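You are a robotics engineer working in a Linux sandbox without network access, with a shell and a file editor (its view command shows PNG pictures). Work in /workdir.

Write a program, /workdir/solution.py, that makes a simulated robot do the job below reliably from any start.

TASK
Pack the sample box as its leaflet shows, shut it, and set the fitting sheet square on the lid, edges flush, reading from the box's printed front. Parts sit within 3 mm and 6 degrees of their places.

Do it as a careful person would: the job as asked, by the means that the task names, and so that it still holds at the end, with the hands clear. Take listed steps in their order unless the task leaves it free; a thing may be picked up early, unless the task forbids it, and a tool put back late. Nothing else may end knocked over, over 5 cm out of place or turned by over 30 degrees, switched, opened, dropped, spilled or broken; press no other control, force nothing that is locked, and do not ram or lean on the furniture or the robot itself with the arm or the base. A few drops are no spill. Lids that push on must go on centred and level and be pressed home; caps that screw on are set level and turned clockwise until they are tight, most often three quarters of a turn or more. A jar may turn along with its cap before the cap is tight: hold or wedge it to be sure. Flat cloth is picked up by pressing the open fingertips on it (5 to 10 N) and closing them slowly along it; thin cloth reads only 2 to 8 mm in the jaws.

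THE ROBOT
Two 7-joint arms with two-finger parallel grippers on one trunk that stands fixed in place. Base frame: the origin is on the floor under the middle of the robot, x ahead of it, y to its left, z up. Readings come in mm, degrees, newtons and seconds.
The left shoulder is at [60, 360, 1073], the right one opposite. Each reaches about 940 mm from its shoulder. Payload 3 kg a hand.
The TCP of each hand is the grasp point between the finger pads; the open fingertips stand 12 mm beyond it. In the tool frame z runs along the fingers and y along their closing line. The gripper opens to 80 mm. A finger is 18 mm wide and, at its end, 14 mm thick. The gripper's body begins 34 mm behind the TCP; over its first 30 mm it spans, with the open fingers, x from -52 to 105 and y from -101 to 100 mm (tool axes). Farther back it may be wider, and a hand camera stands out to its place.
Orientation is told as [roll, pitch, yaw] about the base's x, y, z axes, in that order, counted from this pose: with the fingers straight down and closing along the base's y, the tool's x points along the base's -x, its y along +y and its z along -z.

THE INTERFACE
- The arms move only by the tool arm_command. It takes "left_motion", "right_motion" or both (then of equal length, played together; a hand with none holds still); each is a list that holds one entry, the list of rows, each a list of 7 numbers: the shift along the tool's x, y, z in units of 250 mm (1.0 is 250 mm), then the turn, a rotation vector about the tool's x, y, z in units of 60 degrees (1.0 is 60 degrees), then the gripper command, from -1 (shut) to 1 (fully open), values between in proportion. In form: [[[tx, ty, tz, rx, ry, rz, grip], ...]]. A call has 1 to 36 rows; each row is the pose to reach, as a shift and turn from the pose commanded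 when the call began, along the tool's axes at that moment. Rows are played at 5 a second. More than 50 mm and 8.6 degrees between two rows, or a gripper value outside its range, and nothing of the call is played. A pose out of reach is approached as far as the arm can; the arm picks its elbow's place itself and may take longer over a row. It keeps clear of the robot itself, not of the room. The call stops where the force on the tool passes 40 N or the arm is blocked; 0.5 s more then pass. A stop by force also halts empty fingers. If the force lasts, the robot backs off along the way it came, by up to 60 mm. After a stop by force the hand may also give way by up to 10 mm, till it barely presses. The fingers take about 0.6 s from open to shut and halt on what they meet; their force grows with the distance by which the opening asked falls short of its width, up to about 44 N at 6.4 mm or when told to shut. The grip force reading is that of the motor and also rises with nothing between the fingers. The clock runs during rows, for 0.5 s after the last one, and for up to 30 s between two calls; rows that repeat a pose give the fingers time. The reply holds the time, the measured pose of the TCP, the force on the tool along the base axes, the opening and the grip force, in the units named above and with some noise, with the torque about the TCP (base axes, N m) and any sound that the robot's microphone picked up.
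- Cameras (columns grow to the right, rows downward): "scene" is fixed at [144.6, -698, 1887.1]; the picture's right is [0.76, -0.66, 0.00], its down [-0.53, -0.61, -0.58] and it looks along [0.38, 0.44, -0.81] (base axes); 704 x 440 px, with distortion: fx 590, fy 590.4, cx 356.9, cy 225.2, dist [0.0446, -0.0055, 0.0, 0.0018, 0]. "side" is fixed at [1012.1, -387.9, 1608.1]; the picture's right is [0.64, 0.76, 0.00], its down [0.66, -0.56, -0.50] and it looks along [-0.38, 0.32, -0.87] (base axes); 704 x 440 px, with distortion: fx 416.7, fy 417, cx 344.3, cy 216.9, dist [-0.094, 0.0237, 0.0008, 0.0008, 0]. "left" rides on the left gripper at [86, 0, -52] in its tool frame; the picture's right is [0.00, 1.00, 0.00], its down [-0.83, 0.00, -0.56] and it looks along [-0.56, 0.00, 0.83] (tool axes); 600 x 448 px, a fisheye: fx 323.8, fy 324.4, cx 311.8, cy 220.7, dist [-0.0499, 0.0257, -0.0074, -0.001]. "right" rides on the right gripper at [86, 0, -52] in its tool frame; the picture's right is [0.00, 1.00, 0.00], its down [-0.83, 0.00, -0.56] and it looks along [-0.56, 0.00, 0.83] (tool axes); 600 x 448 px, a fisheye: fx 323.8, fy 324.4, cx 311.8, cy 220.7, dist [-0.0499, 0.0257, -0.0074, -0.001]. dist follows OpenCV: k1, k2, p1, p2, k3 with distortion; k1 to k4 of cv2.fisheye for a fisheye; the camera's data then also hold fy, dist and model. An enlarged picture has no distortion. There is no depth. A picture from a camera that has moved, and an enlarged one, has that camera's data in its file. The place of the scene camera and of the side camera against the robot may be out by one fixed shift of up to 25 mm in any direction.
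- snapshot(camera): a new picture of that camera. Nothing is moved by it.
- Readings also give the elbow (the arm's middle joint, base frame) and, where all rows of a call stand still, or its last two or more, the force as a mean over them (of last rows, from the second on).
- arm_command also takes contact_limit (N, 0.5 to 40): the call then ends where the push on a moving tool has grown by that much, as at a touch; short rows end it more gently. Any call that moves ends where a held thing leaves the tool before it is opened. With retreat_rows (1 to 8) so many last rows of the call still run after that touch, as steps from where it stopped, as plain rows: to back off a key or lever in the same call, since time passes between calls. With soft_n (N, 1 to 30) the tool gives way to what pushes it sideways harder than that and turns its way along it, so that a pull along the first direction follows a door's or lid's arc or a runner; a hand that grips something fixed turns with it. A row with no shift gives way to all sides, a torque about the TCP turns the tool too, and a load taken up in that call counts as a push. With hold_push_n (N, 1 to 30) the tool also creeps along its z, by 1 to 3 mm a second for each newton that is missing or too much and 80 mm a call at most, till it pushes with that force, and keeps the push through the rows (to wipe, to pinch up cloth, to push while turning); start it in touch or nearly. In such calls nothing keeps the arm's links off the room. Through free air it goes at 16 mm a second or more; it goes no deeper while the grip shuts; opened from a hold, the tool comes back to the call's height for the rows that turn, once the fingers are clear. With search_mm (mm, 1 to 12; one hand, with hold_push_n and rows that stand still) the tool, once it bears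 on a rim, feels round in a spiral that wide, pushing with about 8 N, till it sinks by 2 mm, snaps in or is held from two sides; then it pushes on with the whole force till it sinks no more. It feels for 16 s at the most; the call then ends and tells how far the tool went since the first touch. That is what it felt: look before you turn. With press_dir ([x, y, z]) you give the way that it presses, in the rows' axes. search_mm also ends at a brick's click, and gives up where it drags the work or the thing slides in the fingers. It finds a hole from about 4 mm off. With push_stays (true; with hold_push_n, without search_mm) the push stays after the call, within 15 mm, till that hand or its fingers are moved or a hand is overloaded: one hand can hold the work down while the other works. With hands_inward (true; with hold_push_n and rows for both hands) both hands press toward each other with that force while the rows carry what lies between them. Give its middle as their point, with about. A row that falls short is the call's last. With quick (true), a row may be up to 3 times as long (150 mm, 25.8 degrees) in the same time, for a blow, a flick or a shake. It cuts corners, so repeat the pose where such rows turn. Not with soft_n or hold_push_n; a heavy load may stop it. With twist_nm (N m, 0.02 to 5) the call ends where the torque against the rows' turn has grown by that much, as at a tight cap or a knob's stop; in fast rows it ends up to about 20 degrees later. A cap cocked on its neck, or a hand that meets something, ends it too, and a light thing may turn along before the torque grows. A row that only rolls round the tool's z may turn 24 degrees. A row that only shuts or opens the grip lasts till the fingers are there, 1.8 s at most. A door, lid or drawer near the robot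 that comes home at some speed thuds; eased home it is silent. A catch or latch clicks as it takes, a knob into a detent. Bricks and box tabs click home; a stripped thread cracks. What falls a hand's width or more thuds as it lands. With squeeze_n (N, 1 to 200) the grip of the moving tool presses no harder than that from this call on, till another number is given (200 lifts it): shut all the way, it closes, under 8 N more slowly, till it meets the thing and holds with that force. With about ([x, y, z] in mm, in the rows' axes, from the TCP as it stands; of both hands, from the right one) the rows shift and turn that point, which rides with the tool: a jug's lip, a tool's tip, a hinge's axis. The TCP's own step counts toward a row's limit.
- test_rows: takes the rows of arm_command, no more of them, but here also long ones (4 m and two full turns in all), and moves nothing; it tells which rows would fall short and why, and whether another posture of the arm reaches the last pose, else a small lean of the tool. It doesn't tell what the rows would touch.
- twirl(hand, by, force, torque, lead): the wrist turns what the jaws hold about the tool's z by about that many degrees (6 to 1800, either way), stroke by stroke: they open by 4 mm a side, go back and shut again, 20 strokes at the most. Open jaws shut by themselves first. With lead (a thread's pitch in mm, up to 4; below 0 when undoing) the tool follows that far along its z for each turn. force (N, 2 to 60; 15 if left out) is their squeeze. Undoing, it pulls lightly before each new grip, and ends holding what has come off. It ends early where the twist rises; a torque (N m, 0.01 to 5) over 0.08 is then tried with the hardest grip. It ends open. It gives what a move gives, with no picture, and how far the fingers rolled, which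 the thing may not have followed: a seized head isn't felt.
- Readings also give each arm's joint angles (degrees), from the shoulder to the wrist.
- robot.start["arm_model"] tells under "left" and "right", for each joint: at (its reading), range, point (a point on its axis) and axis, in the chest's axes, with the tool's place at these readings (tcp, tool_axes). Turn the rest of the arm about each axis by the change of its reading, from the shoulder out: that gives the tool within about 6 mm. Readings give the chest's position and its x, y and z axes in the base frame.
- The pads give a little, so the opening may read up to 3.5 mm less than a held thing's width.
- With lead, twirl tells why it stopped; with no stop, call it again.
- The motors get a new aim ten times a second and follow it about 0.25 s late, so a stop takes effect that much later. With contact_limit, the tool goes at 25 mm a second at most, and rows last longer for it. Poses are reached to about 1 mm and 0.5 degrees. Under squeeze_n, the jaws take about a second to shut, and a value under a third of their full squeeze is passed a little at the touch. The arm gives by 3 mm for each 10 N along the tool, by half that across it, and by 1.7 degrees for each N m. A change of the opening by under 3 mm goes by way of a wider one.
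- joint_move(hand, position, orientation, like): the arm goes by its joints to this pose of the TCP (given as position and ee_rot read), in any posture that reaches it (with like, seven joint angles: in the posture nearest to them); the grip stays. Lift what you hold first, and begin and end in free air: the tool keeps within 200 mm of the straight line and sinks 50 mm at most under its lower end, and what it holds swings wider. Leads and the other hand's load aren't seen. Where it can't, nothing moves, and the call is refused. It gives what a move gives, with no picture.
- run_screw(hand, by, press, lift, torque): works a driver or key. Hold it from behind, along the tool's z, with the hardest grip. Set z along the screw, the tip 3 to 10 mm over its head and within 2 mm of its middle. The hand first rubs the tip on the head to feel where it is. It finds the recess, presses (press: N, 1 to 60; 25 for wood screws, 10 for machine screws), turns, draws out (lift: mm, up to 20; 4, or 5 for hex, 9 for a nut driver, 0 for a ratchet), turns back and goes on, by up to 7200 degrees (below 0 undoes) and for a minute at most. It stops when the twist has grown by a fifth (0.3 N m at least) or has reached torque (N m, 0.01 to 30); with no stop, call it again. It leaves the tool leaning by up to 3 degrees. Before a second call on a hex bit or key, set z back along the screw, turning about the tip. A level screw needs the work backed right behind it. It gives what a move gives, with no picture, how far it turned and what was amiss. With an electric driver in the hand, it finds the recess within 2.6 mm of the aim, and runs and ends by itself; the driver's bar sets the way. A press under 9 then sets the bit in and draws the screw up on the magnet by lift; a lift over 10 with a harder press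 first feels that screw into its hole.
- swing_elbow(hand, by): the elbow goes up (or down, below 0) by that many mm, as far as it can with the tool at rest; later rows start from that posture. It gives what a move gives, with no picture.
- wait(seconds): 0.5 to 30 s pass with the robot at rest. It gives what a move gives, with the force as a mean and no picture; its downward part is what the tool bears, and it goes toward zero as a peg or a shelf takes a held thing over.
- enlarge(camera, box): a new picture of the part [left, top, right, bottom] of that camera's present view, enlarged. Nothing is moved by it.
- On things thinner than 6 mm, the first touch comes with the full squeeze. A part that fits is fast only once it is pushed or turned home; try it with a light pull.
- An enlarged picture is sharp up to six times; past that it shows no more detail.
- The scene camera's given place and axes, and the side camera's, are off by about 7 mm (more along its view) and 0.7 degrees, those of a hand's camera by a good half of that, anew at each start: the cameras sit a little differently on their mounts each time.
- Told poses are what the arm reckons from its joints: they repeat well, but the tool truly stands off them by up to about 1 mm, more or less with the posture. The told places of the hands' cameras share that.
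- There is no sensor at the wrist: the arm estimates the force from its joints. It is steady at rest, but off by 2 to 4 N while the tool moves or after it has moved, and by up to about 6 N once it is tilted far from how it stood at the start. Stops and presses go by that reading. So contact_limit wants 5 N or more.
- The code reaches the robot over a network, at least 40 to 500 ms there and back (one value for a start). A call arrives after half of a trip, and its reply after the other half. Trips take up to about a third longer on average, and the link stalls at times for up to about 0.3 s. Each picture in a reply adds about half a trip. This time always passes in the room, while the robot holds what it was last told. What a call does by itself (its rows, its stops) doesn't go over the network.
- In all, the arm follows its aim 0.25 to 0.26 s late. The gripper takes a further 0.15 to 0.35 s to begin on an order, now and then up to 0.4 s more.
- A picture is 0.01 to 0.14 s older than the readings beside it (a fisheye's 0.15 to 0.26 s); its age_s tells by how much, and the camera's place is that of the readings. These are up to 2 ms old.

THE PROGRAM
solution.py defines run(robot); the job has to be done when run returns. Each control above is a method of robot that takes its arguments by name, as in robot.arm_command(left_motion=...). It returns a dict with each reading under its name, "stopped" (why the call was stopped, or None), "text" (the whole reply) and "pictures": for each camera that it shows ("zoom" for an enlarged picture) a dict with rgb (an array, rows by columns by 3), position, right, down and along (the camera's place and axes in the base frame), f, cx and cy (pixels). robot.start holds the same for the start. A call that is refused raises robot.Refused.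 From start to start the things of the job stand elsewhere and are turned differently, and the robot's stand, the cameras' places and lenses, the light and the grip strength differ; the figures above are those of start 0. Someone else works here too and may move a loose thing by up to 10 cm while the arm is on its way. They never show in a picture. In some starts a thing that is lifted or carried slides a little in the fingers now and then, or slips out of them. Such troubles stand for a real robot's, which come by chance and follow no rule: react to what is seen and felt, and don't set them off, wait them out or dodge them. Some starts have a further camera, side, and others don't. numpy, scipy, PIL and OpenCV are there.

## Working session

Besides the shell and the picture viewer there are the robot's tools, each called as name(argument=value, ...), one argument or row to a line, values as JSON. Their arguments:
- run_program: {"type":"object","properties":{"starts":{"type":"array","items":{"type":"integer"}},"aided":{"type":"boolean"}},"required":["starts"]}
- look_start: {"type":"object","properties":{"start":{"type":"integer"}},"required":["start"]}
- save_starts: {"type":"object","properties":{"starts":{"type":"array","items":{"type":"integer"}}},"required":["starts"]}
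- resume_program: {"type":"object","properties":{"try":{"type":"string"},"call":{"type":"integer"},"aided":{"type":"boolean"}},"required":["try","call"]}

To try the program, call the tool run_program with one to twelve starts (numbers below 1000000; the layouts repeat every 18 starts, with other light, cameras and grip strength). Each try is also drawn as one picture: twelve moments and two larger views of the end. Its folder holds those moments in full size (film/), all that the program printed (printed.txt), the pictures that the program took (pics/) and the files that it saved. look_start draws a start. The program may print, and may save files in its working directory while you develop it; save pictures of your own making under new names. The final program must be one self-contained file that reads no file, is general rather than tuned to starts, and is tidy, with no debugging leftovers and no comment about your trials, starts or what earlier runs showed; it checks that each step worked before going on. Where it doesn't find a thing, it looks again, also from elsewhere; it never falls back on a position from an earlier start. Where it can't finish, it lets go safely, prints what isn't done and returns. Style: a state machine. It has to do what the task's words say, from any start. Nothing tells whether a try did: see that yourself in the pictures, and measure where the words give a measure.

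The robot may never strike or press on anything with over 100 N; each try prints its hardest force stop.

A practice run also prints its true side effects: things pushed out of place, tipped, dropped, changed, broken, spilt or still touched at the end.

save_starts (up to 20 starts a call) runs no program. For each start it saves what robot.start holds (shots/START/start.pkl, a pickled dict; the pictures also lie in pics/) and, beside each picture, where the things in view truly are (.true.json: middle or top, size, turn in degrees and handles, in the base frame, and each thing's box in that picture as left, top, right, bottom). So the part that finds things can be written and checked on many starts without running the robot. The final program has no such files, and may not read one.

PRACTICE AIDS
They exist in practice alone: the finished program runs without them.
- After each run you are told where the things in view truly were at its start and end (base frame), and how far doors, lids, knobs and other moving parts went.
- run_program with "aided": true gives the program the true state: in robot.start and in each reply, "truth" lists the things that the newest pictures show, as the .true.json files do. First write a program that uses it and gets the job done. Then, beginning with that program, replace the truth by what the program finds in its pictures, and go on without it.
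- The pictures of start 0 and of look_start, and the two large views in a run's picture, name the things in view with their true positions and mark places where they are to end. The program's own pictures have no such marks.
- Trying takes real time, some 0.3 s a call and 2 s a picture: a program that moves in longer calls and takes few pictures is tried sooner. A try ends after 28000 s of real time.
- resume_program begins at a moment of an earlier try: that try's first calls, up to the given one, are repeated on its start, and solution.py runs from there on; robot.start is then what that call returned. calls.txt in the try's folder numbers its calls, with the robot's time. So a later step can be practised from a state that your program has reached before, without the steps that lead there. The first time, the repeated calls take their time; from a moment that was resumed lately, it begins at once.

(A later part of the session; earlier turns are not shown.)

View /workdir/runs/024_start0/film.png

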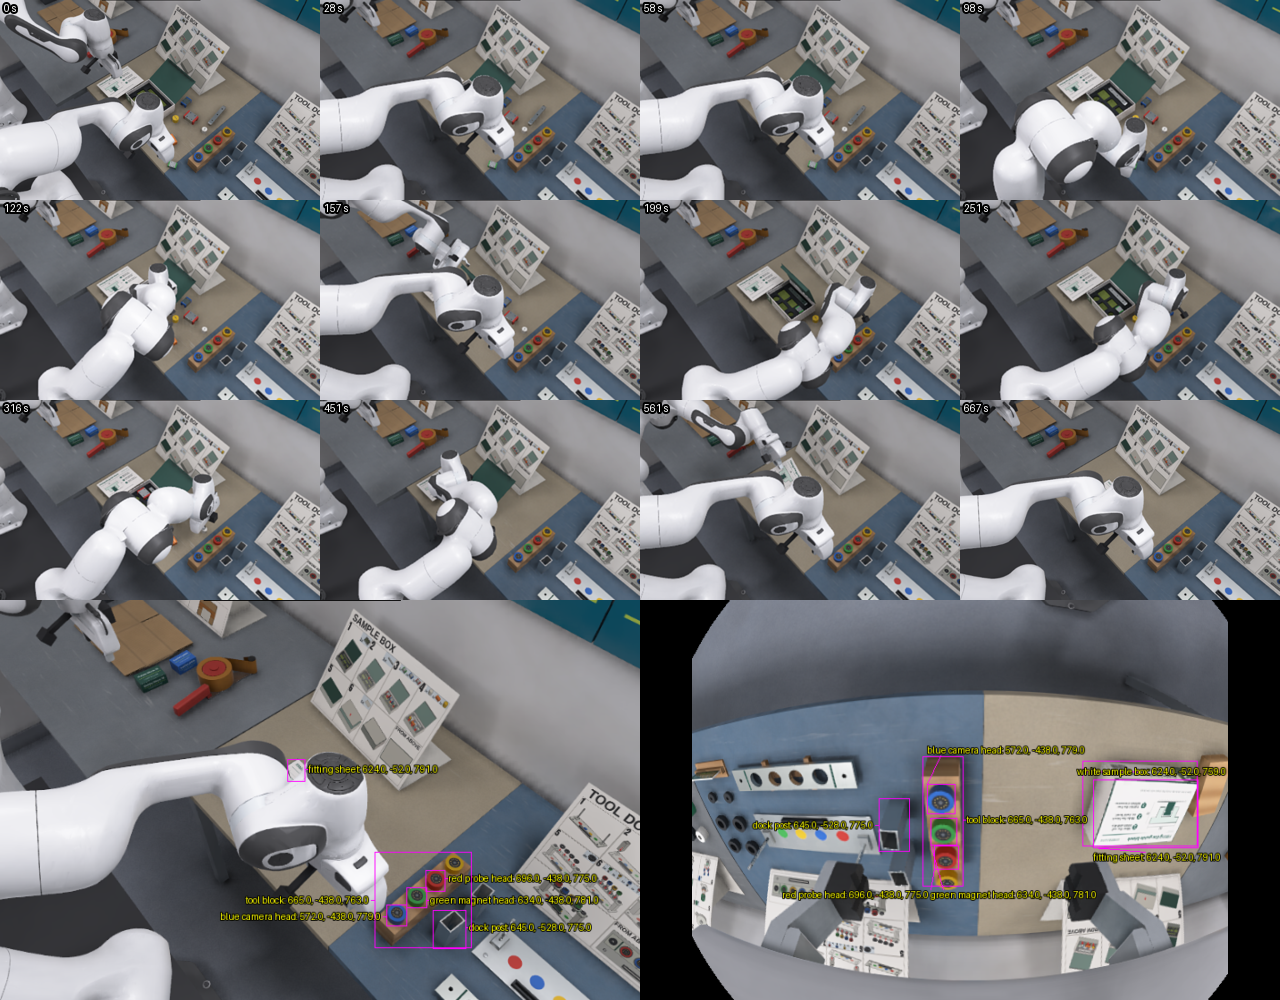

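```bash
cd /workdir; ls; wc -l src/*.py exp/dbg.py; cat mk.sh; ls runs | tail -5
```

```text
__pycache__
build.py
exp
mk.sh
pics
runs
shots
solution.py
src
start0
tools
  280 src/10_base.py
  267 src/20_things.py
  243 src/30_vision.py
  262 src/40_scene.py
  265 src/50_plan.py
  567 src/60_job.py
   62 exp/dbg.py
 1946 total
cd /workdir
python3 - "$@" <<'P'
import sys,glob
parts=[open(f).read().strip('\n') for f in sorted(glob.glob('src/*.py'))]
open('build.py','w').write('\n\n\n'.join(parts)+'\n')
parts+=[open(f'exp/{n}.py').read().strip('\n') for n in sys.argv[1:]]
open('solution.py','w').write('\n\n\n'.join(parts)+'\n')
P
python3 -m py_compile solution.py
023_start1
023_start2
023_start3
024_start0
024_start10
```

```bash
cd /workdir; cat src/10_base.py src/20_things.py
```

```text
"""Pack the sample box as its leaflet shows, shut it and square the fitting sheet on its lid.

Lengths are in mm and angles in degrees. Poses are 4 x 4 matrices. The box's frame lies on the
table under the middle of the box, with x toward the hinge and y to the left of someone who faces
the printed front.
"""
from collections import Counter
from dataclasses import dataclass
from functools import lru_cache
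from itertools import product

import cv2
import numpy as np
from scipy import ndimage
from scipy.linalg import block_diag
from scipy.spatial.transform import Rotation

HANDS = ("right", "left")
UP = np.array([0.0, 0.0, 1.0])


class Trouble(Exception):
    """A step that cannot be finished."""


# ---------------------------------------------------------------- geometry

def shift(x=0.0, y=0.0, z=0.0):
    pose = np.eye(4)
    pose[:3, 3] = x, y, z
    return pose


def turn(x=0.0, y=0.0, z=0.0):
    """The rotation with this rotation vector."""
    pose = np.eye(4)
    pose[:3, :3] = cv2.Rodrigues(np.radians([x, y, z], dtype=float))[0]
    return pose


def inverse(pose):
    back = np.eye(4)
    back[:3, :3] = pose[:3, :3].T
    back[:3, 3] = -pose[:3, :3].T @ pose[:3, 3]
    return back


def place_of(pose):
    return pose[:3, 3]


def turn_of(pose):
    only = pose.copy()
    only[:3, 3] = 0
    return only


def rotvec(pose):
    return Rotation.from_matrix(pose[:3, :3]).as_rotvec(degrees=True)


def carry(pose, points):
    return np.asarray(points, float) @ pose[:3, :3].T + pose[:3, 3]


def nudge(step):
    """The small motion with these three shifts and three turns."""
    return shift(*step[:3]) @ turn(*step[3:6])


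def gap(a, b):
    """The distance and the angle between two poses."""
    between = inverse(a) @ b
    return np.linalg.norm(place_of(between)), np.linalg.norm(rotvec(between))


def heading(pose):
    return np.degrees(np.arctan2(pose[1, 0], pose[0, 0]))


def tilt(pose):
    return np.degrees(np.arccos(np.clip(pose[2, 2], -1, 1)))


def levelled(pose):
    return shift(*place_of(pose)) @ turn(z=heading(pose))


def wrap(angle, period=360.0):
    return (angle + period / 2) % period - period / 2


def unit(vectors):
    return vectors / np.maximum(np.linalg.norm(vectors, axis=-1, keepdims=True), 1e-9)


def sin(angle):
    return np.sin(np.radians(angle))


def cos(angle):
    return np.cos(np.radians(angle))


def cuboid(pose, x, y, z):
    """A cuboid, as its middle's pose and its half sizes, from its spans in the given frame."""
    spans = np.array([x, y, z], float)
    return pose @ shift(*spans.mean(1)), np.abs(spans[:, 1] - spans[:, 0]) / 2


def screened(eye, points, cuboids):
    """Which points have one of the cuboids between them and the eye."""
    rays = points.reshape(-1, 3) - eye
    ways, hidden = unit(rays), np.zeros(len(rays), bool)
    for pose, half in cuboids:
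        toward = place_of(pose) - eye
        tangent = toward @ toward - half @ half
        near = ways @ toward > (np.sqrt(tangent) if tangent > 0 else -np.inf)
        start, way = -toward @ pose[:3, :3], rays[near] @ pose[:3, :3] + 1e-9
        low, high = (-half - start) / way, (half - start) / way
        enter, leave = np.minimum(low, high).max(1), np.maximum(low, high).min(1)
        hidden[near] |= (enter < leave) & (enter < 1) & (leave > 0)
    return hidden.reshape(points.shape[:-1])


# ---------------------------------------------------------------- the arms

FINGERS_DOWN = np.diag([-1.0, 1.0, -1.0, 1.0])
TIP, FINGER_WIDTH = 12.0, 18.0
FULL_OPENING, WIDEST_GRASP = 80.0, 66.0
WRIST_BACK, WRIST_ASIDE = 207.0, 88.0
EASY_REACH, LONGEST_REACH = 690.0, 708.0
ROWS_A_CALL = 36


def tool_pose(place, yaw=0.0, pitch=0.0, roll=0.0):
    """The tool pointing down, pitched about its closing line, rolled, and yawed."""
    return shift(*place) @ turn(z=yaw) @ turn(x=roll) @ turn(y=pitch) @ FINGERS_DOWN


def yaw_of(pose):
    """How far the tool is turned about the upright, whichever way it leans."""
    return np.degrees(np.arctan2(-pose[1, 0] - pose[0, 1], pose[1, 1] - pose[0, 0]))


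def yaw_and_lean(pose):
    """Splits the tool's turn into a yaw and the lean that is left in the yawed frame."""
    yaw = yaw_of(pose)
    return yaw, rotvec(turn(z=-yaw) @ pose @ FINGERS_DOWN)


class Arm:
    """One arm: its readings, its reach and its moves."""

    def __init__(self, robot, name):
        self.robot, self.name = robot, name
        self.side = 1 if name == "left" else -1
        self.read(robot.start)
        self.jaws = self.opening
        self.shoulder = np.add(robot.start["chest position"], robot.start["arm_model"][name]["point"][0])
        self.mount = inverse(self.pose) @ camera_pose(robot.start["pictures"][name])

    def read(self, reply):
        pose = shift(*reply[self.name + "_position"])
        pose[:3, :3] = Rotation.from_euler("xyz", reply[self.name + "_ee_rot"], degrees=True).as_matrix()
        self.pose = pose @ FINGERS_DOWN
        self.opening = reply[self.name + "_gripper_width"]
        self.stopped = reply.get("stopped")

    def picture(self):
        picture = self.robot.snapshot(camera=self.name)["pictures"][self.name]
        self.pose = camera_pose(picture) @ inverse(self.mount)
        return View(picture, self.name, self.pose, self.opening)

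    def wrist(self, pose):
        """Where the wrist's middle lies when it faces the shoulder."""
        axis = pose[:3, 2]
        hub = place_of(pose) - WRIST_BACK * axis
        inward = self.shoulder - hub
        return hub + WRIST_ASIDE * unit(inward - axis * (inward @ axis))

    def stretch(self, pose):
        return np.linalg.norm(self.wrist(pose) - self.shoulder)

    def middle_yaw(self, pose):
        """The tool's yaw at this place with the last joint in the middle of its range."""
        out = self.wrist(pose) - self.shoulder
        return np.degrees(np.arctan2(out[1], out[0])) - 45 * self.side

    def wind(self, pose):
        """About how far the last joint stands from the middle of its range."""
        return wrap(yaw_of(pose) - self.middle_yaw(pose))

    def reaches(self, pose, wind=145.0):
        return self.stretch(pose) < LONGEST_REACH and abs(self.wind(pose)) < wind

    def drawn_in(self, pose, *like):
        """The pose, brought toward the shoulder until it is in easy reach, or no farther off than those like it."""
        limit = max([EASY_REACH] + [self.stretch(other) for other in like])
        while self.stretch(pose) > limit + 0.1:
            pose = shift(*(self.stretch(pose) - limit) * unit(self.shoulder - self.wrist(pose)) * [1, 1, 0]) @ pose
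        return pose

    def viewpoint(self, eye, yaw, slant):
        """The tool's pose with its camera at this place, or as near as the arm gets, looking down at this slant."""
        pose = tool_pose((0, 0, 0), yaw, tilt(self.mount) - slant)
        return self.drawn_in(shift(*(eye - carry(pose, place_of(self.mount)))) @ pose)

    def line(self, start, end, step=45.0, swing=8.0):
        """Poses along a straight way; the yaw goes round the side that the last joint allows."""
        yaws = [self.middle_yaw(pose) + self.wind(pose) for pose in (start, end)]
        leans = [yaw_and_lean(pose)[1] for pose in (start, end)]
        if abs(wrap(yaws[1] - yaws[0])) < 25 or np.linalg.norm(leans, axis=1).max() > 58:
            yaws[1] = yaws[0] + wrap(yaws[1] - yaws[0])
        angle = np.hypot(yaws[1] - yaws[0], 1.3 * np.linalg.norm(leans[1] - leans[0]))
        count = int(max(gap(start, end)[0] / step, angle / swing)) + 1

        def between(share):
            place, yaw, lean = (first + (last - first) * share for first, last in ((place_of(start), place_of(end)), yaws, leans))
            pose = shift(*place) @ turn(z=yaw) @ turn(*lean) @ FINGERS_DOWN
            return self.drawn_in(pose, start, end) if angle > 25 else pose
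        return [between(share) for share in np.arange(1, count + 1) / count]

    def way(self, stops, step=45.0, swing=8.0, dwell=0):
        """Poses through all the stops, resting at each corner for so many rows."""
        poses, last = [], self.pose
        for stop in stops:
            poses += poses[-1:] * dwell + self.line(last, stop, step, swing)
            last = stop
        return poses

    def rows(self, poses, jaws):
        back = inverse(self.pose)
        return [[*(place_of(back @ pose) / 250).tolist(), *(rotvec(back @ pose) / 60).tolist(),
                 float(np.clip(width / 40 - 1, -1, 1))] for pose, width in zip(poses, jaws)]

    def command(self, rows, **options):
        self.read(self.robot.arm_command(**{self.name + "_motion": [rows]}, **options))
        return not self.stopped

    def play(self, poses, jaws=None, **options):
        """Runs through the poses; tells whether the tool got to the last one."""
        steps = list(zip(poses, np.broadcast_to(self.jaws if jaws is None else jaws, len(poses))))
        steps.append(steps[-1])
        while steps:
            batch = []
            while steps and len(batch) < ROWS_A_CALL:
                pose, self.jaws = steps[0]
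                way = self.line(batch[-1][0] if batch else self.pose, pose, 49.0, 8.4)
                batch.append(steps.pop(0) if len(way) == 1 else (way[0], self.jaws))
            if not self.command(self.rows(*zip(*batch)), **options) or gap(self.pose, batch[-1][0])[0] > 150:
                return False
        distance, angle = gap(self.pose, poses[-1])
        return distance < 6 and angle < 3

    def move(self, *stops, jaws=None, step=45.0, swing=7.5, **options):
        return self.play(self.way(stops, step, swing, dwell=1), jaws, **options)

    def settle(self, pose, within=0.3, angle=0.15):
        """Takes up what a move has left over."""
        for _ in range(3):
            distance, off = gap(self.pose, pose)
            if distance < within and off < angle or not self.move(pose):
                return

    def grip(self, width, **options):
        self.jaws = width
        return self.command([[0.0] * 6 + [float(np.clip(width / 40 - 1, -1, 1))]] * 2, **options)

    def can_follow(self, stops):
        """Asks the robot whether the arm can go through these poses from where it is."""
        poses = self.way(stops, 400.0, 40.0)[:ROWS_A_CALL]
        try:
            reply = self.robot.test_rows(**{self.name + "_motion": [self.rows(poses, [self.jaws] * len(poses))]})
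        except self.robot.Refused:
            return False
        return "fall short" not in reply["text"]

    def rest(self, seconds=0.5):
        self.read(self.robot.wait(seconds=seconds))
# ---------------------------------------------------------------- the things

TABLE = 730.0
BOX_DEPTH, BOX_WIDTH, BOX_HEIGHT, WALL = 152.0, 214.0, 58.0, 3.0
FOAM_TOP, POCKET_FLOOR, POCKET_PLAY, SEAT = 34.0, 25.0, 1.0, 24.3
LID_THICKNESS, LID_LIP = 2.5, 20.0
LID_TOP = BOX_HEIGHT + LID_THICKNESS
LID_OPEN, LID_RAISED, LID_AJAR = 150.0, 73.0, 22.0
SHEET_LENGTH, SHEET_WIDTH, SHEET_THICKNESS = 210.0, 148.0, 1.0
REST_SIZE = 145.0, 85.0, 35.0

ANY, DARKER, LIGHTER = np.zeros(3), -unit(np.ones(3)), unit(np.ones(3))
LESS_OLIVE = unit(np.array([-0.7, -1.0, 0.2]))


def edge(points, along, across, tint=ANY):
    """Edge samples: a point, the edge's way, the way across it and how the colour changes that way."""
    return np.stack(np.broadcast_arrays(points, along, across, tint), 1).astype(float)


def stroke(start, end, across, tint=ANY, spacing=3.0):
    start, end = np.array(start, float), np.array(end, float)
    length = np.linalg.norm(end - start)
    count = int(np.clip(length / spacing, 3, 24))
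    inset = min(2.5, length / 5) / length
    return edge(start + np.outer(np.linspace(inset, 1 - inset, count), end - start), unit(end - start), across, tint)


def rectangle(x, y, z, half_x, half_y, tint=ANY, spacing=3.0):
    corners = np.array([[1, -1, 0], [1, 1, 0], [-1, 1, 0], [-1, -1, 0]])
    points = corners * [half_x, half_y, 0] + [x, y, z]
    return np.concatenate([stroke(points[i - 1], points[i], (corners[i - 1] + corners[i]) / 2, tint, spacing)
                           for i in range(4)])


def circle(x, y, z, radius, count, tint=ANY):
    angles = np.arange(count) * 360.0 / count
    out = np.stack([cos(angles), sin(angles), 0 * angles], 1)
    return edge(out * radius + [x, y, z], np.cross([0, 0, 1], out), out, tint)


def facing(edges, eye):
    """How far the upright face under each sample is turned to the eye, as a cosine."""
    return (unit(eye - edges[:, 0]) * edges[:, 2]).sum(1)


def cuboid_edges(half, eye):
    """The outline and the creases of a cuboid; a crease beside a face seen edge-on is left out."""
    found = []
    for along in range(3):
        for signs in ((1, 1), (1, -1), (-1, 1), (-1, -1)):
            normals = np.delete(np.eye(3), along, 0) * np.array(signs)[:, None]
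            middle, reach = normals.sum(0) * half, np.eye(3)[along] * half
            low, high = sorted(normals @ unit(eye - middle))
            if low < 0 < high or low > 0.1:
                found.append(stroke(middle - reach, middle + reach, normals.sum(0)))
    return found


def block_edges(half, eye):
    """A show block's steel body and its two end caps, which are a little lower and narrower."""
    x, y, z = half
    body, drop = 0.72 * x + 0.15, 0.45
    caps = np.concatenate(cuboid_edges(half - [0, 0.4, drop], eye + [0, 0, drop]))
    caps[:, 0, 2] -= drop
    found = [caps[(np.abs(caps[:, 0, 0]) > body) | (caps[:, 0, 2] < 0)]]
    return found + [rectangle(0, 0, z, body, y - 0.15)] * int(eye[2] > z)


def pack_edges(half, eye):
    """The pack is a carton, a shade smaller than its nominal size."""
    return cuboid_edges(half - [0.35, 0.35, 0.2], eye)


def pot_edges(half, eye):
    """A pot's lid and, below it, the body, which is a little narrower and bevelled at its foot."""
    lid, foot = circle(0, 0, half[2], half[0] - 0.2, 40), circle(0, 0, 3.0 - half[2], half[0] - 0.55, 24)
    return [lid, foot[facing(foot, eye) > 0.15]]


def rail_edges(half, eye):
    """The rail's flat top, the chamfers that lead up to it, and its foot."""
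    x, y, z = half
    found = [rectangle(0, 0, z, x - 5.1, y)]
    for side in (1, -1):
        if side * eye[0] > 0:
            found.append(stroke((side * x, 2 - y, z - 2.5), (side * x, y - 2, z - 2.5), (side, 0, 0), spacing=2.0))
        if side * unit(eye)[1] > 0.25:
            found.append(stroke((5 - x, side * y, -z), (x - 5, side * y, -z), (0, side, 0), spacing=8.0))
    return found


def patch(x, y, half_x, half_y):
    return (np.abs(x) <= half_x) & (np.abs(y) <= half_y)


@dataclass(frozen=True)
class Part:
    """A part to pack. Its frame lies in its middle, with x along it and z up.

    depth is how far the fingertips reach down its sides on the way into the box, squeeze how hard they hold.
    """
    name: str
    shape: str
    colour: str
    size: tuple
    pocket: tuple
    depth: float
    squeeze: float
    cap: float = 0.0
    holes: tuple = ()
    bore: float = 0.0

    @property
    def half(self):
        return np.array(self.size) / 2

    @property
    def round(self):
        return self.shape == "pot"

    @property
    def rests(self):
        """The ways in which it can lie, upright first."""
        return [turn(), turn(x=180), turn(y=90)] + [turn(y=-90), turn(x=90), turn(x=-90)] * (not self.round)

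    def turns(self, pose):
        """How many quarter turns between the jaws it takes to set it upright."""
        up = pose[2, :3]
        axis = np.abs(up).argmax()
        if axis == 2:
            return 0 if up[2] > 0 else 2
        return 1 if self.size[1 - axis] <= WIDEST_GRASP else 2

    def grounded(self, attitude):
        """Its pose in this attitude with its lowest point at height 0."""
        up = attitude[2, :3]
        return shift(z=np.abs([np.hypot(*up[:2]), 0, up[2]] if self.round else up) @ self.half) @ attitude

    def seat(self, above=0.0):
        """Its place in the box's frame."""
        return shift(*self.pocket, SEAT + self.half[2] + above) @ turn(z=90)

    def outline(self, eye):
        z = self.half[2]
        found = {"pot": pot_edges, "rail": rail_edges, "block": block_edges, "pack": pack_edges}[self.shape](self.half, eye)
        if eye[2] > z:
            found += [circle(*hole, z, self.bore / 2, 8, LIGHTER) for hole in self.holes]
        return np.concatenate(found)

    def pattern(self, x, y):
        """For each of its colours, where that shows from above and where it must not."""
        half_x, half_y, _ = self.half
        beyond = np.hypot(x, y) - half_x if self.round else np.maximum(np.abs(x) - half_x, np.abs(y) - half_y)
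        body, around = beyond < -0.5, (beyond > 2) & (beyond < 9)
        if not self.cap:
            return {self.colour: (body, around)}
        middle = body & (np.abs(x) < half_x - self.cap)
        return {self.colour: (body & ~middle, middle | around), "steel": (middle, around)}

    def spots(self):
        """Points on its top, in the holes and on either side of them."""
        return np.array([(x + aside, y, self.half[2]) for x, y in self.holes for aside in (-1.5 * self.bore, 0, 1.5 * self.bore)])

    def painted(self):
        """Points on its top that have its own colour."""
        x, y, z = self.half
        top = plane(np.eye(4), (-x, x), (-y, y), z, 1.5)
        return top[self.pattern(top[..., 0], top[..., 1])[self.colour][0]]


def show_block(name, colour, size, pocket, depth):
    length, width, _ = size
    holes = tuple((0.22 * length * x, 0.33 * width * y) for x in (1, -1) for y in (1, -1))
    return Part(name, "block", colour, size, pocket, depth, 200, 0.14 * length, holes, 0.1 * width)


PARTS = (
    Part("rail", "rail", "steel", (140, 20, 20), (46, 0), 8, 200, holes=((-44.8, 0), (0, 0), (44.8, 0)), bore=5.6),
    show_block("small block", "green", (38, 26, 20), (0, -72), 10),
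    show_block("medium block", "blue", (50, 34, 23), (0, -13), 8),
    show_block("large block", "red", (62, 44, 26), (0, 58), 9),
    Part("white pot", "pot", "white", (26, 26, 26), (-47, -62), 12, 25),
    Part("orange pack", "pack", "orange", (50, 28, 24), (-49, 0), 11, 25),
    Part("yellow pot", "pot", "yellow", (32, 32, 28), (-47, 62), 11, 25),
)


def lid_frame(angle):
    """The lid's frame in the box's: x runs from the hinge to the free edge, z out of the inner face."""
    return shift(BOX_DEPTH / 2, 0, BOX_HEIGHT) @ turn(y=angle - 180)


def lid_cuboids(box, angle):
    lid, across = box @ lid_frame(angle), (-BOX_WIDTH / 2, BOX_WIDTH / 2)
    return [cuboid(lid, (0, BOX_DEPTH), across, (-LID_THICKNESS, 0)),
            cuboid(lid, (BOX_DEPTH - 7, BOX_DEPTH - 3), np.multiply(across, 0.95), (0, LID_LIP))]


def lid_outline(eye):
    """The lid's free edges, in its own frame."""
    x, y = BOX_DEPTH, BOX_WIDTH / 2
    near = 0.0 if eye[2] > 0 else -LID_THICKNESS
    far = -LID_THICKNESS - near
    found = []
    for start, end, out in (((0, y), (x, y), (0, 1)), ((0, -y), (x, -y), (0, -1)), ((x, -y), (x, y), (1, 0))):
        z = far if (eye[:2] - start) @ out > 0 else near
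        found.append(stroke((*start, z), (*end, z), (*out, 0), LIGHTER))
    return np.concatenate(found)


def shut_box_outline(eye):
    """The edges where the shut lid ends against the white walls or the bench."""
    top, seam = (rectangle(0, 0, z, BOX_DEPTH / 2, BOX_WIDTH / 2, LIGHTER) for z in (LID_TOP, BOX_HEIGHT))
    return np.concatenate([top[facing(top, eye) <= 0], seam[facing(seam, eye) > 0]])


def sheet_outline(_):
    return rectangle(0, 0, 0, SHEET_LENGTH / 2, SHEET_WIDTH / 2, DARKER)


def plain_pattern(colour, half_x, half_y):
    def pattern(x, y):
        return {colour: (patch(x, y, half_x, half_y), patch(x, y, half_x + 14, half_y + 14) & ~patch(x, y, half_x + 3, half_y + 3))}
    return pattern


def box_cuboids(box, shrink=0.0):
    """The four walls and the foam."""
    x, y, up = BOX_DEPTH / 2 - shrink, BOX_WIDTH / 2 - shrink, (0, BOX_HEIGHT - shrink)
    wall = WALL - 2 * shrink
    return [cuboid(box, (-x, x), (-y, y), (0, FOAM_TOP - shrink))] + [
        solid for side in (1, -1) for solid in (cuboid(box, (side * x, side * (x - wall)), (-y, y), up),
                                                cuboid(box, (-x, x), (side * y, side * (y - wall)), up))]


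def box_outline(eye, empty):
    """The clear edges of the open box, given the parts whose pockets are empty."""
    x, y, found = BOX_DEPTH / 2, BOX_WIDTH / 2, []
    for part in empty:
        along, across, _ = part.half + POCKET_PLAY
        top, floor = (circle(*part.pocket, z, across, 24, LESS_OLIVE) if part.round else
                      rectangle(*part.pocket, z, across, along, LESS_OLIVE, 4.5) for z in (FOAM_TOP, POCKET_FLOOR))
        found += [top[facing(top, eye) > 0.02], floor[facing(floor, eye) < -0.02]]
    foam = rectangle(0, 0, FOAM_TOP, x - WALL, y - WALL, LIGHTER)
    inner = rectangle(0, 0, BOX_HEIGHT, x - WALL, y - WALL, LIGHTER)
    outer = rectangle(0, 0, BOX_HEIGHT, x, y, DARKER)
    return np.concatenate(found + [foam[facing(foam, eye) < -0.05], inner[facing(inner, eye) > 0.03],
                                   outer[facing(outer, eye) < -0.03]])


def box_pattern(x, y):
    pockets = np.any([patch(x - part.pocket[0], y - part.pocket[1], *part.half[1::-1]) for part in PARTS], 0)
    inside, whole = (patch(x, y, BOX_DEPTH / 2 + more, BOX_WIDTH / 2 + more) for more in (-WALL, 15))
    return {"black": (inside & ~pockets, pockets | whole & ~inside)}


def finger_cuboids(tool, opening):
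    steps = ((9, 0, 14, -8, TIP), (10, 5, 20, -15, -5), (11, 10, 27, -38, -15))
    return [cuboid(tool, (-x, x), (side * (opening / 2 + inner), side * (opening / 2 + outer)), (back, front))
            for x, inner, outer, back, front in steps for side in (1, -1)]


def palm_cuboids(tool):
    """The gripper's body and the block on its back."""
    return [cuboid(tool, (-20, 20), (-94, 94), (-42, -34)), cuboid(tool, (-22, 22), (-101, 101), (-110, -41)),
            cuboid(tool, (-52, -22), (-18, 18), (-74, -37))]
```

```bash
cd /workdir; cat src/50_plan.py
```

```text
# ---------------------------------------------------------------- planning

CRUISE = TABLE + 260.0
STAND_OFF = 55.0
PARKING_ZONE = (-195.0, 240.0), (-360.0, 300.0)
RELEASE_SWING = 15.0  # by this much the jaws spring open as they let go


def skin(cuboids, spacing, radius=0.0):
    """Spheres, as rows of x, y, z and radius, on the faces of the cuboids."""
    found = []
    for pose, half in cuboids:
        grid = np.stack(np.meshgrid(*(np.linspace(-1, 1, int(2 * size / spacing) + 2) for size in half)), -1).reshape(-1, 3)
        found.append(carry(pose, grid[np.abs(grid).max(1) == 1] * half))
    points = np.concatenate(found)
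    return np.c_[points, np.full(len(points), radius)]


@lru_cache(maxsize=None)
def body_spheres():
    tool = np.eye(4)
    camera = [cuboid(tool, (64, 107), (-15, 15), (-75, -32)), cuboid(tool, (22, 64), (-6, 6), (-95, -60))]
    leads = [cuboid(tool, (-15, 15), (-104, 104), (-130, -110)), cuboid(tool, (-25, 25), (-88, 88), (-158, -120))]
    flange = [[0, 0, -back, radius] for back, radius in ((115, 38), (140, 47), (165, 50), (200, 56), (235, 56))]
    return np.concatenate([skin(palm_cuboids(tool) + camera + leads, 14, 1.5), flange])


@lru_cache(maxsize=None)
def hand_spheres(opening):
    levels = np.arange(TIP, -38, -3.0)
    thickness = np.interp(-levels, (-TIP, 11, 15, 20), (14, 18.6, 21, 27))
    fingers = [[x, side * (opening / 2 + share * thick), z, 0] for z, thick in zip(levels, thickness)
               for side, share, x in product((1, -1), (0, 0.5, 1), (-9.5, 0, 9.5)) if x or share == 1 or z == TIP]
    return np.concatenate([fingers, body_spheres()])


def arm_spheres(arm, tool, opening, load=()):
    """Spheres that stand for the hand, what it holds, the wrist and the forearm, which rises to the elbow."""
    hand = np.concatenate([hand_spheres(round(opening * 2) / 2)] + [skin([solid], 10) for solid in load])
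    wrist = arm.wrist(tool)
    inward = unit(arm.shoulder - wrist)
    across = unit(np.cross(tool[:3, 2], inward))
    rising = unit(inward + [0, 0, 0.5])
    links = [wrist + aside * across + up * rising for aside in (-60, 0, 60) for up in (0, 80, 160)]
    return np.concatenate([np.c_[carry(tool, hand[:, :3]), hand[:, 3]], np.c_[links, np.full(len(links), 62.0)]])


class Room:
    """What an arm must keep clear of."""

    def __init__(self, cuboids, ground=None):
        self.ground = ground
        self.back = np.array([inverse(pose) for pose, _ in cuboids])
        self.halves = np.array([half for _, half in cuboids])

    def distances(self, points):
        local = points @ self.back[:, :3, :3].transpose(0, 2, 1) + self.back[:, None, :3, 3]
        beyond = np.abs(local) - self.halves[:, None]
        distances = (np.linalg.norm(np.maximum(beyond, 0), axis=-1) + np.minimum(beyond.max(-1), 0)).min(0)
        return np.minimum(distances, self.ground.distance(points) - 3) if self.ground else distances

    def clearance(self, spheres):
        return (np.minimum(self.distances(spheres[:, :3]), spheres[:, 2] - TABLE) - spheres[:, 3]).min()


@dataclass
class Grasp:
    """A way to hold a part: the tool's pose, the part's pose in the tool, and the way out from there."""
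    tool: np.ndarray
    hold: np.ndarray
    span: float
    jaws: float
    out: np.ndarray

    @property
    def stand_off(self):
        return shift(*STAND_OFF * self.out) @ self.tool


def closing_frames(part, pose):
    """The lines on which the jaws can close: an upright frame with y along it, the part's pose in that, and its span."""
    if part.round:
        level = np.degrees(np.arctan2(pose[2, 1], pose[2, 0]))
        yaws = range(0, 180, 15) if abs(pose[2, 2]) > cos(8) else [level]
        lines = [(pose @ turn(z=yaw), 1) for yaw in yaws]
    else:
        lines = [(pose, axis) for axis in range(3) if part.size[axis] <= WIDEST_GRASP and abs(pose[2, axis]) < sin(40)]
    for (lying, axis), way in product(lines, (1, -1)):
        frame, across = shift(*place_of(pose)), way * lying[:3, axis]
        along = unit(np.cross(across, UP))
        frame[:3, :3] = np.transpose([along, across, np.cross(along, across)])
        yield frame, inverse(frame) @ lying @ turn(z=180 * (part.round and way < 0)), part.size[axis]


def stances(part, hold, span):
    """The attitudes in which a held part can be let go on the bench, with the rests that it then tips into, best first."""
    hand, found = hand_spheres(round(min(span + RELEASE_SWING, FULL_OPENING))), []
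    for rest in part.rests:
        half = np.abs(rest[:3, :3]) @ part.half
        steepest = min(22, 0.75 * np.degrees(np.arctan2(half[:2].min(), half[2])) - 3)
        spins = (turn(z=yaw) for yaw in range(0, 360, 90 if part.round else 360))
        for spin, slant in product(spins, (0, 8, -8, 14, -14, 20, -20)):
            line = (rest @ spin @ inverse(hold))[:3, 1]
            stance = part.grounded(turn(*slant * line) @ rest @ spin)
            tool = stance @ inverse(hold)
            if abs(slant) <= steepest and tool[2, 2] < -cos(60) and (carry(tool, hand[:, :3])[:, 2] - hand[:, 3]).min() > 2.5:
                found.append((part.turns(rest), len(found), stance, part.grounded(rest @ spin)))
                break
    return [entry[2:] for entry in sorted(found)]


class Planner:
    """Chooses grasps, places and routes that keep an arm clear of the scene."""

    def __init__(self, scene, arm):
        self.scene, self.arm = scene, arm
        self.verdicts = {}

    def room(self, but=(), lid=None):
        scene = self.scene
        return Room(box_cuboids(scene.box) + lid_cuboids(scene.box, scene.lid if lid is None else lid)
                    + scene.part_cuboids(but) + scene.sheet_cuboids(), scene.ground)

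    def clearance(self, room, tool, opening, load=()):
        return room.clearance(arm_spheres(self.arm, tool, opening, load))

    def way_out(self, room, tool, jaws, hold, part, margin):
        """A direction in which the hand can come and leave, with and without the part, or None."""
        if self.clearance(room, tool, jaws) < margin:
            return None
        load = [(hold, part.half - margin - 1)]
        for out in (UP, -tool[:3, 2]):
            poses = [shift(*back * out) @ tool for back in (8, 18, 30, 42, STAND_OFF)]
            if self.arm.reaches(poses[-1]) and all(self.clearance(room, pose, jaws, load) > margin for pose in poses):
                return out
        return None

    def grasp_options(self, part, pose, easy):
        """Grasps in reach, the most natural first, as (tool, hold, span, whether the jaws meet the part squarely)."""
        options, tumbled = [], part.turns(pose) > 0
        pitches = (0, 8, -8, 16, -16) + (24, -24, 36, -36, 48, -48) * (tumbled or not easy)
        rolls = (0,) if easy or part.round else (0, 8, -8, 16, -16, 23, -23)
        for frame, lying, span in closing_frames(part, pose):
            end, top = (np.min(part.half / np.maximum(np.abs(lying[axis, :3]), 1e-6)) for axis in (0, 2))
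            alongs = [0] + [side * far for far in (20, 35, 50) for side in (1, -1) if far < end - 15 and not easy]
            points = [(along, top + TIP - depth) for along in alongs for depth in {part.depth, max(part.depth - 4, 7), 13}]
            points += [(side * min(end - 3, 30), min(top - 3, 30)) for side in (1, -1) if tumbled]
            for (along, height), pitch, roll in product(points, pitches, rolls):
                depth = top + TIP - height
                tool = frame @ tool_pose((along, 0, height), 0, pitch, roll)
                if depth > 0.5 * abs(roll) + 5 and self.arm.reaches(tool, 125 if easy else 145):
                    cost = abs(pitch) + 3 * abs(roll) + abs(along) + abs(depth - part.depth) + abs(self.arm.wind(tool)) / 10
                    hold = inverse(tool_pose((along, 0, height), 0, pitch, roll / 2)) @ lying
                    options.append((cost, len(options), tool, hold, span, not roll and (tumbled or not along)))
        return [option[2:] for option in sorted(options)]

    def advances(self, part, pose, hold, span):
        """Whether this hold takes an upright part into its pocket, or a tumbled one nearer to upright."""
        turns = part.turns(pose)
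        key = part, turns, *np.rint(hold[:3] * [20, 20, 20, 1]).ravel()
        if key not in self.verdicts:
            self.verdicts[key] = (any(part.turns(rest) < turns for _, rest in stances(part, hold, span)) if turns
                                  else self.packing(part, hold, span) is not None)
        return self.verdicts[key]

    def grasps(self, part, pose, room, easy=False):
        """The grasps that are clear: first those that advance the job, and roomy ones before tight ones."""
        options = self.grasp_options(part, pose, easy)
        rounds = list(product((True, False), ((8.0, 5.0), (4.5, 2.0))))
        for wanted, (play, margin) in rounds[:1 + (part.turns(pose) > 0)] if easy else rounds:
            for tool, hold, span, square in options:
                if wanted != (square and self.advances(part, pose, hold, span)):
                    continue
                jaws = min(span + 2 * play + 20 * abs(tool[2, 1]), FULL_OPENING)
                out = self.way_out(room, tool, jaws, hold, part, margin)
                if out is not None and Room([(hold, part.half)]).distances(body_spheres()[:, :3]).min() > 4:
                    yield Grasp(tool, hold, span, jaws, out)

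    def best_grasp(self, part, but=(), lid=None):
        return next(self.grasps(part, self.scene.loose[part], self.room([part, *but], lid)), None)

    def dragging(self, part, lid=None):
        """Where to press the shut fingertips on a part that no grasp gets at, and how to slide it out, or None."""
        scene, pose = self.scene, self.scene.loose[part]
        room, height = self.room([part], lid), np.abs(pose[2, :3]) @ part.half
        alongs = (0, 30, -30, 55, -55) if part.shape == "rail" else (0,)
        pitches = (0, -15, 15) + (-30, 30, -45) * (not part.round)
        presses = [tool_pose(carry(pose, (along, 0, 0)) + UP * height, yaw, pitch) @ shift(9 * np.sign(pitch), 0, -TIP)
                   for pitch, along, yaw in product(pitches, alongs, range(0, 360, 15))]
        presses = [tool for tool in presses if self.arm.reaches(tool, 125)
                   and all(self.clearance(room, shift(z=up) @ tool, 0) > 4 for up in (0, 25, STAND_OFF))]
        body = skin([(pose, part.half)], 8)[:, :3]
        margin = min(room.distances(body).min() - 1, 6.0)
        for length, way in product((30, 50, 75, 100, 130) if presses else (), range(0, 360, 20)):
            slides = [shift(far * cos(way), far * sin(way)) for far in np.linspace(0, length, 8)]
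            if not scene.ground.on_bench(place_of(slides[-1] @ pose)) or any(
                    room.distances(carry(slide, body)).min() < margin for slide in slides):
                continue
            if all(any(self.grasps(part, slide @ pose, room, True)) for slide in slides[-2:]):
                for tool in presses:
                    if all(self.arm.reaches(slide @ tool) and self.clearance(room, slide @ tool, 0) > 4 for slide in slides):
                        return tool, slides[-1]
        return None

    def packing(self, part, hold, span):
        """Where in the box's frame to let the part go: as deep in its pocket as leaves the jaws room to open.

        The hand leans toward the front where it has to: the rail lies close to the back wall, and a pocket may lie far off.
        """
        scene, depth, rail = self.scene, FOAM_TOP - SEAT, part.shape == "rail"
        earlier = [(scene.box @ other.seat(), other.half) for other in PARTS[:PARTS.index(part)]]
        room = Room(box_cuboids(scene.box) + lid_cuboids(scene.box, LID_OPEN) + earlier + scene.part_cuboids((part, *scene.packed)))
        options = []
        for yaw, lean, sink in product(range(0, 360, 90 if part.round else 180), (10, 12) if rail else (0, 4), (8, 7, 6, 5, 4, 3)):
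            pivot = shift(*part.pocket, FOAM_TOP - sink / 2)
            aim = pivot @ turn(y=-lean) @ inverse(pivot) @ part.seat(depth - sink) @ turn(z=yaw)
            tool = scene.box @ aim @ inverse(hold)
            if self.arm.reaches(tool, 135) and tool[2, 2] < -cos(28):
                aside = np.linalg.norm((tool @ self.arm.mount)[:2, 3] - scene.box[:2, 3])
                options.append((lean * (1 if rail else 3) - 1.5 * sink + aside / 20, len(options), aim, tool))
        for opening, margin in ((span, 1.0),) if rail else ((span + RELEASE_SWING, 0.5), (span + RELEASE_SWING, -0.8)):
            for _, _, aim, tool in sorted(options):
                if self.clearance(room, tool, opening) > margin and all(
                        self.clearance(room, shift(z=up) @ tool, span) > 0.5 for up in (0, 10, 20)):
                    return aim
        return None

    def parking(self, part, hold, span):
        """A way to set the part down where it hinders no other and is easy to take up again, and how it will lie; or None."""
        scene, jaws = self.scene, min(span + RELEASE_SWING, FULL_OPENING)
        room, later = self.room([part]), self.room([part], LID_OPEN)
        points = plane(scene.box, *PARKING_ZONE, 0.0, 15.0).reshape(-1, 3)
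        points = points[np.argsort(np.linalg.norm(points - place_of(self.arm.pose), axis=1))]
        space = later.distances(points + 10 * UP)
        body = skin([(np.eye(4), part.half)], 12)[:, :3]
        wanted = [self.best_grasp(other) for other in PARTS if other in scene.loose]
        reserved = [arm_spheres(self.arm, grasp.tool, grasp.jaws)[:, :3] for grasp in wanted if grasp]
        here = yaw_of(self.arm.pose)
        for (stance, rest), (free, kept, easy) in product(stances(part, hold, span), (
                (38, reserved, True), (24, reserved, True), (14, reserved, True), (14, reserved[:1], True), (14, [], False))):
            least = wrap(here - yaw_of(stance @ inverse(hold)))
            for point, yaw in product(points[space > free + 10], sorted(range(-180, 180, 30), key=abs)):
                spot = shift(*point) @ turn(z=least + yaw)
                pose, tool = spot @ rest, spot @ stance @ inverse(hold)
                if not self.arm.reaches(tool, 125) or not scene.ground.on_bench(carry(pose, body)):
                    continue
                if later.distances(carry(pose, body)).min() < free or any(
                        Room([(pose, part.half)]).distances(spheres).min() < 9 for spheres in kept):
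                    continue
                out = self.way_out(room, tool, jaws, hold, part, 2.0)
                if out is not None and (not easy or any(self.grasps(part, pose, later, True))) and self.arm.can_follow([tool]):
                    return Grasp(tool, hold, span, jaws, out), pose
        return None

    def route(self, goal, opening, load=()):
        """Stops that lead to the goal: up, across at the lowest height that is clear, and down."""
        arm, room = self.arm, self.room()
        margin = min(12.0, *(self.clearance(room, pose, opening, load) - 1 for pose in (arm.pose, goal)))
        for height in np.arange(min(arm.pose[2, 3], goal[2, 3]), max(goal[2, 3], CRUISE) + 40, 20):
            stops = [arm.drawn_in(shift(z=height - pose[2, 3]) @ pose, pose) if height > pose[2, 3] else None
                     for pose in (arm.pose, goal)]
            stops = [stop for stop in stops if stop is not None] + [goal]
            if all(self.clearance(room, pose, opening, load) > margin for pose in arm.way(stops, 15.0, 8.0)):
                break
        return stops
```

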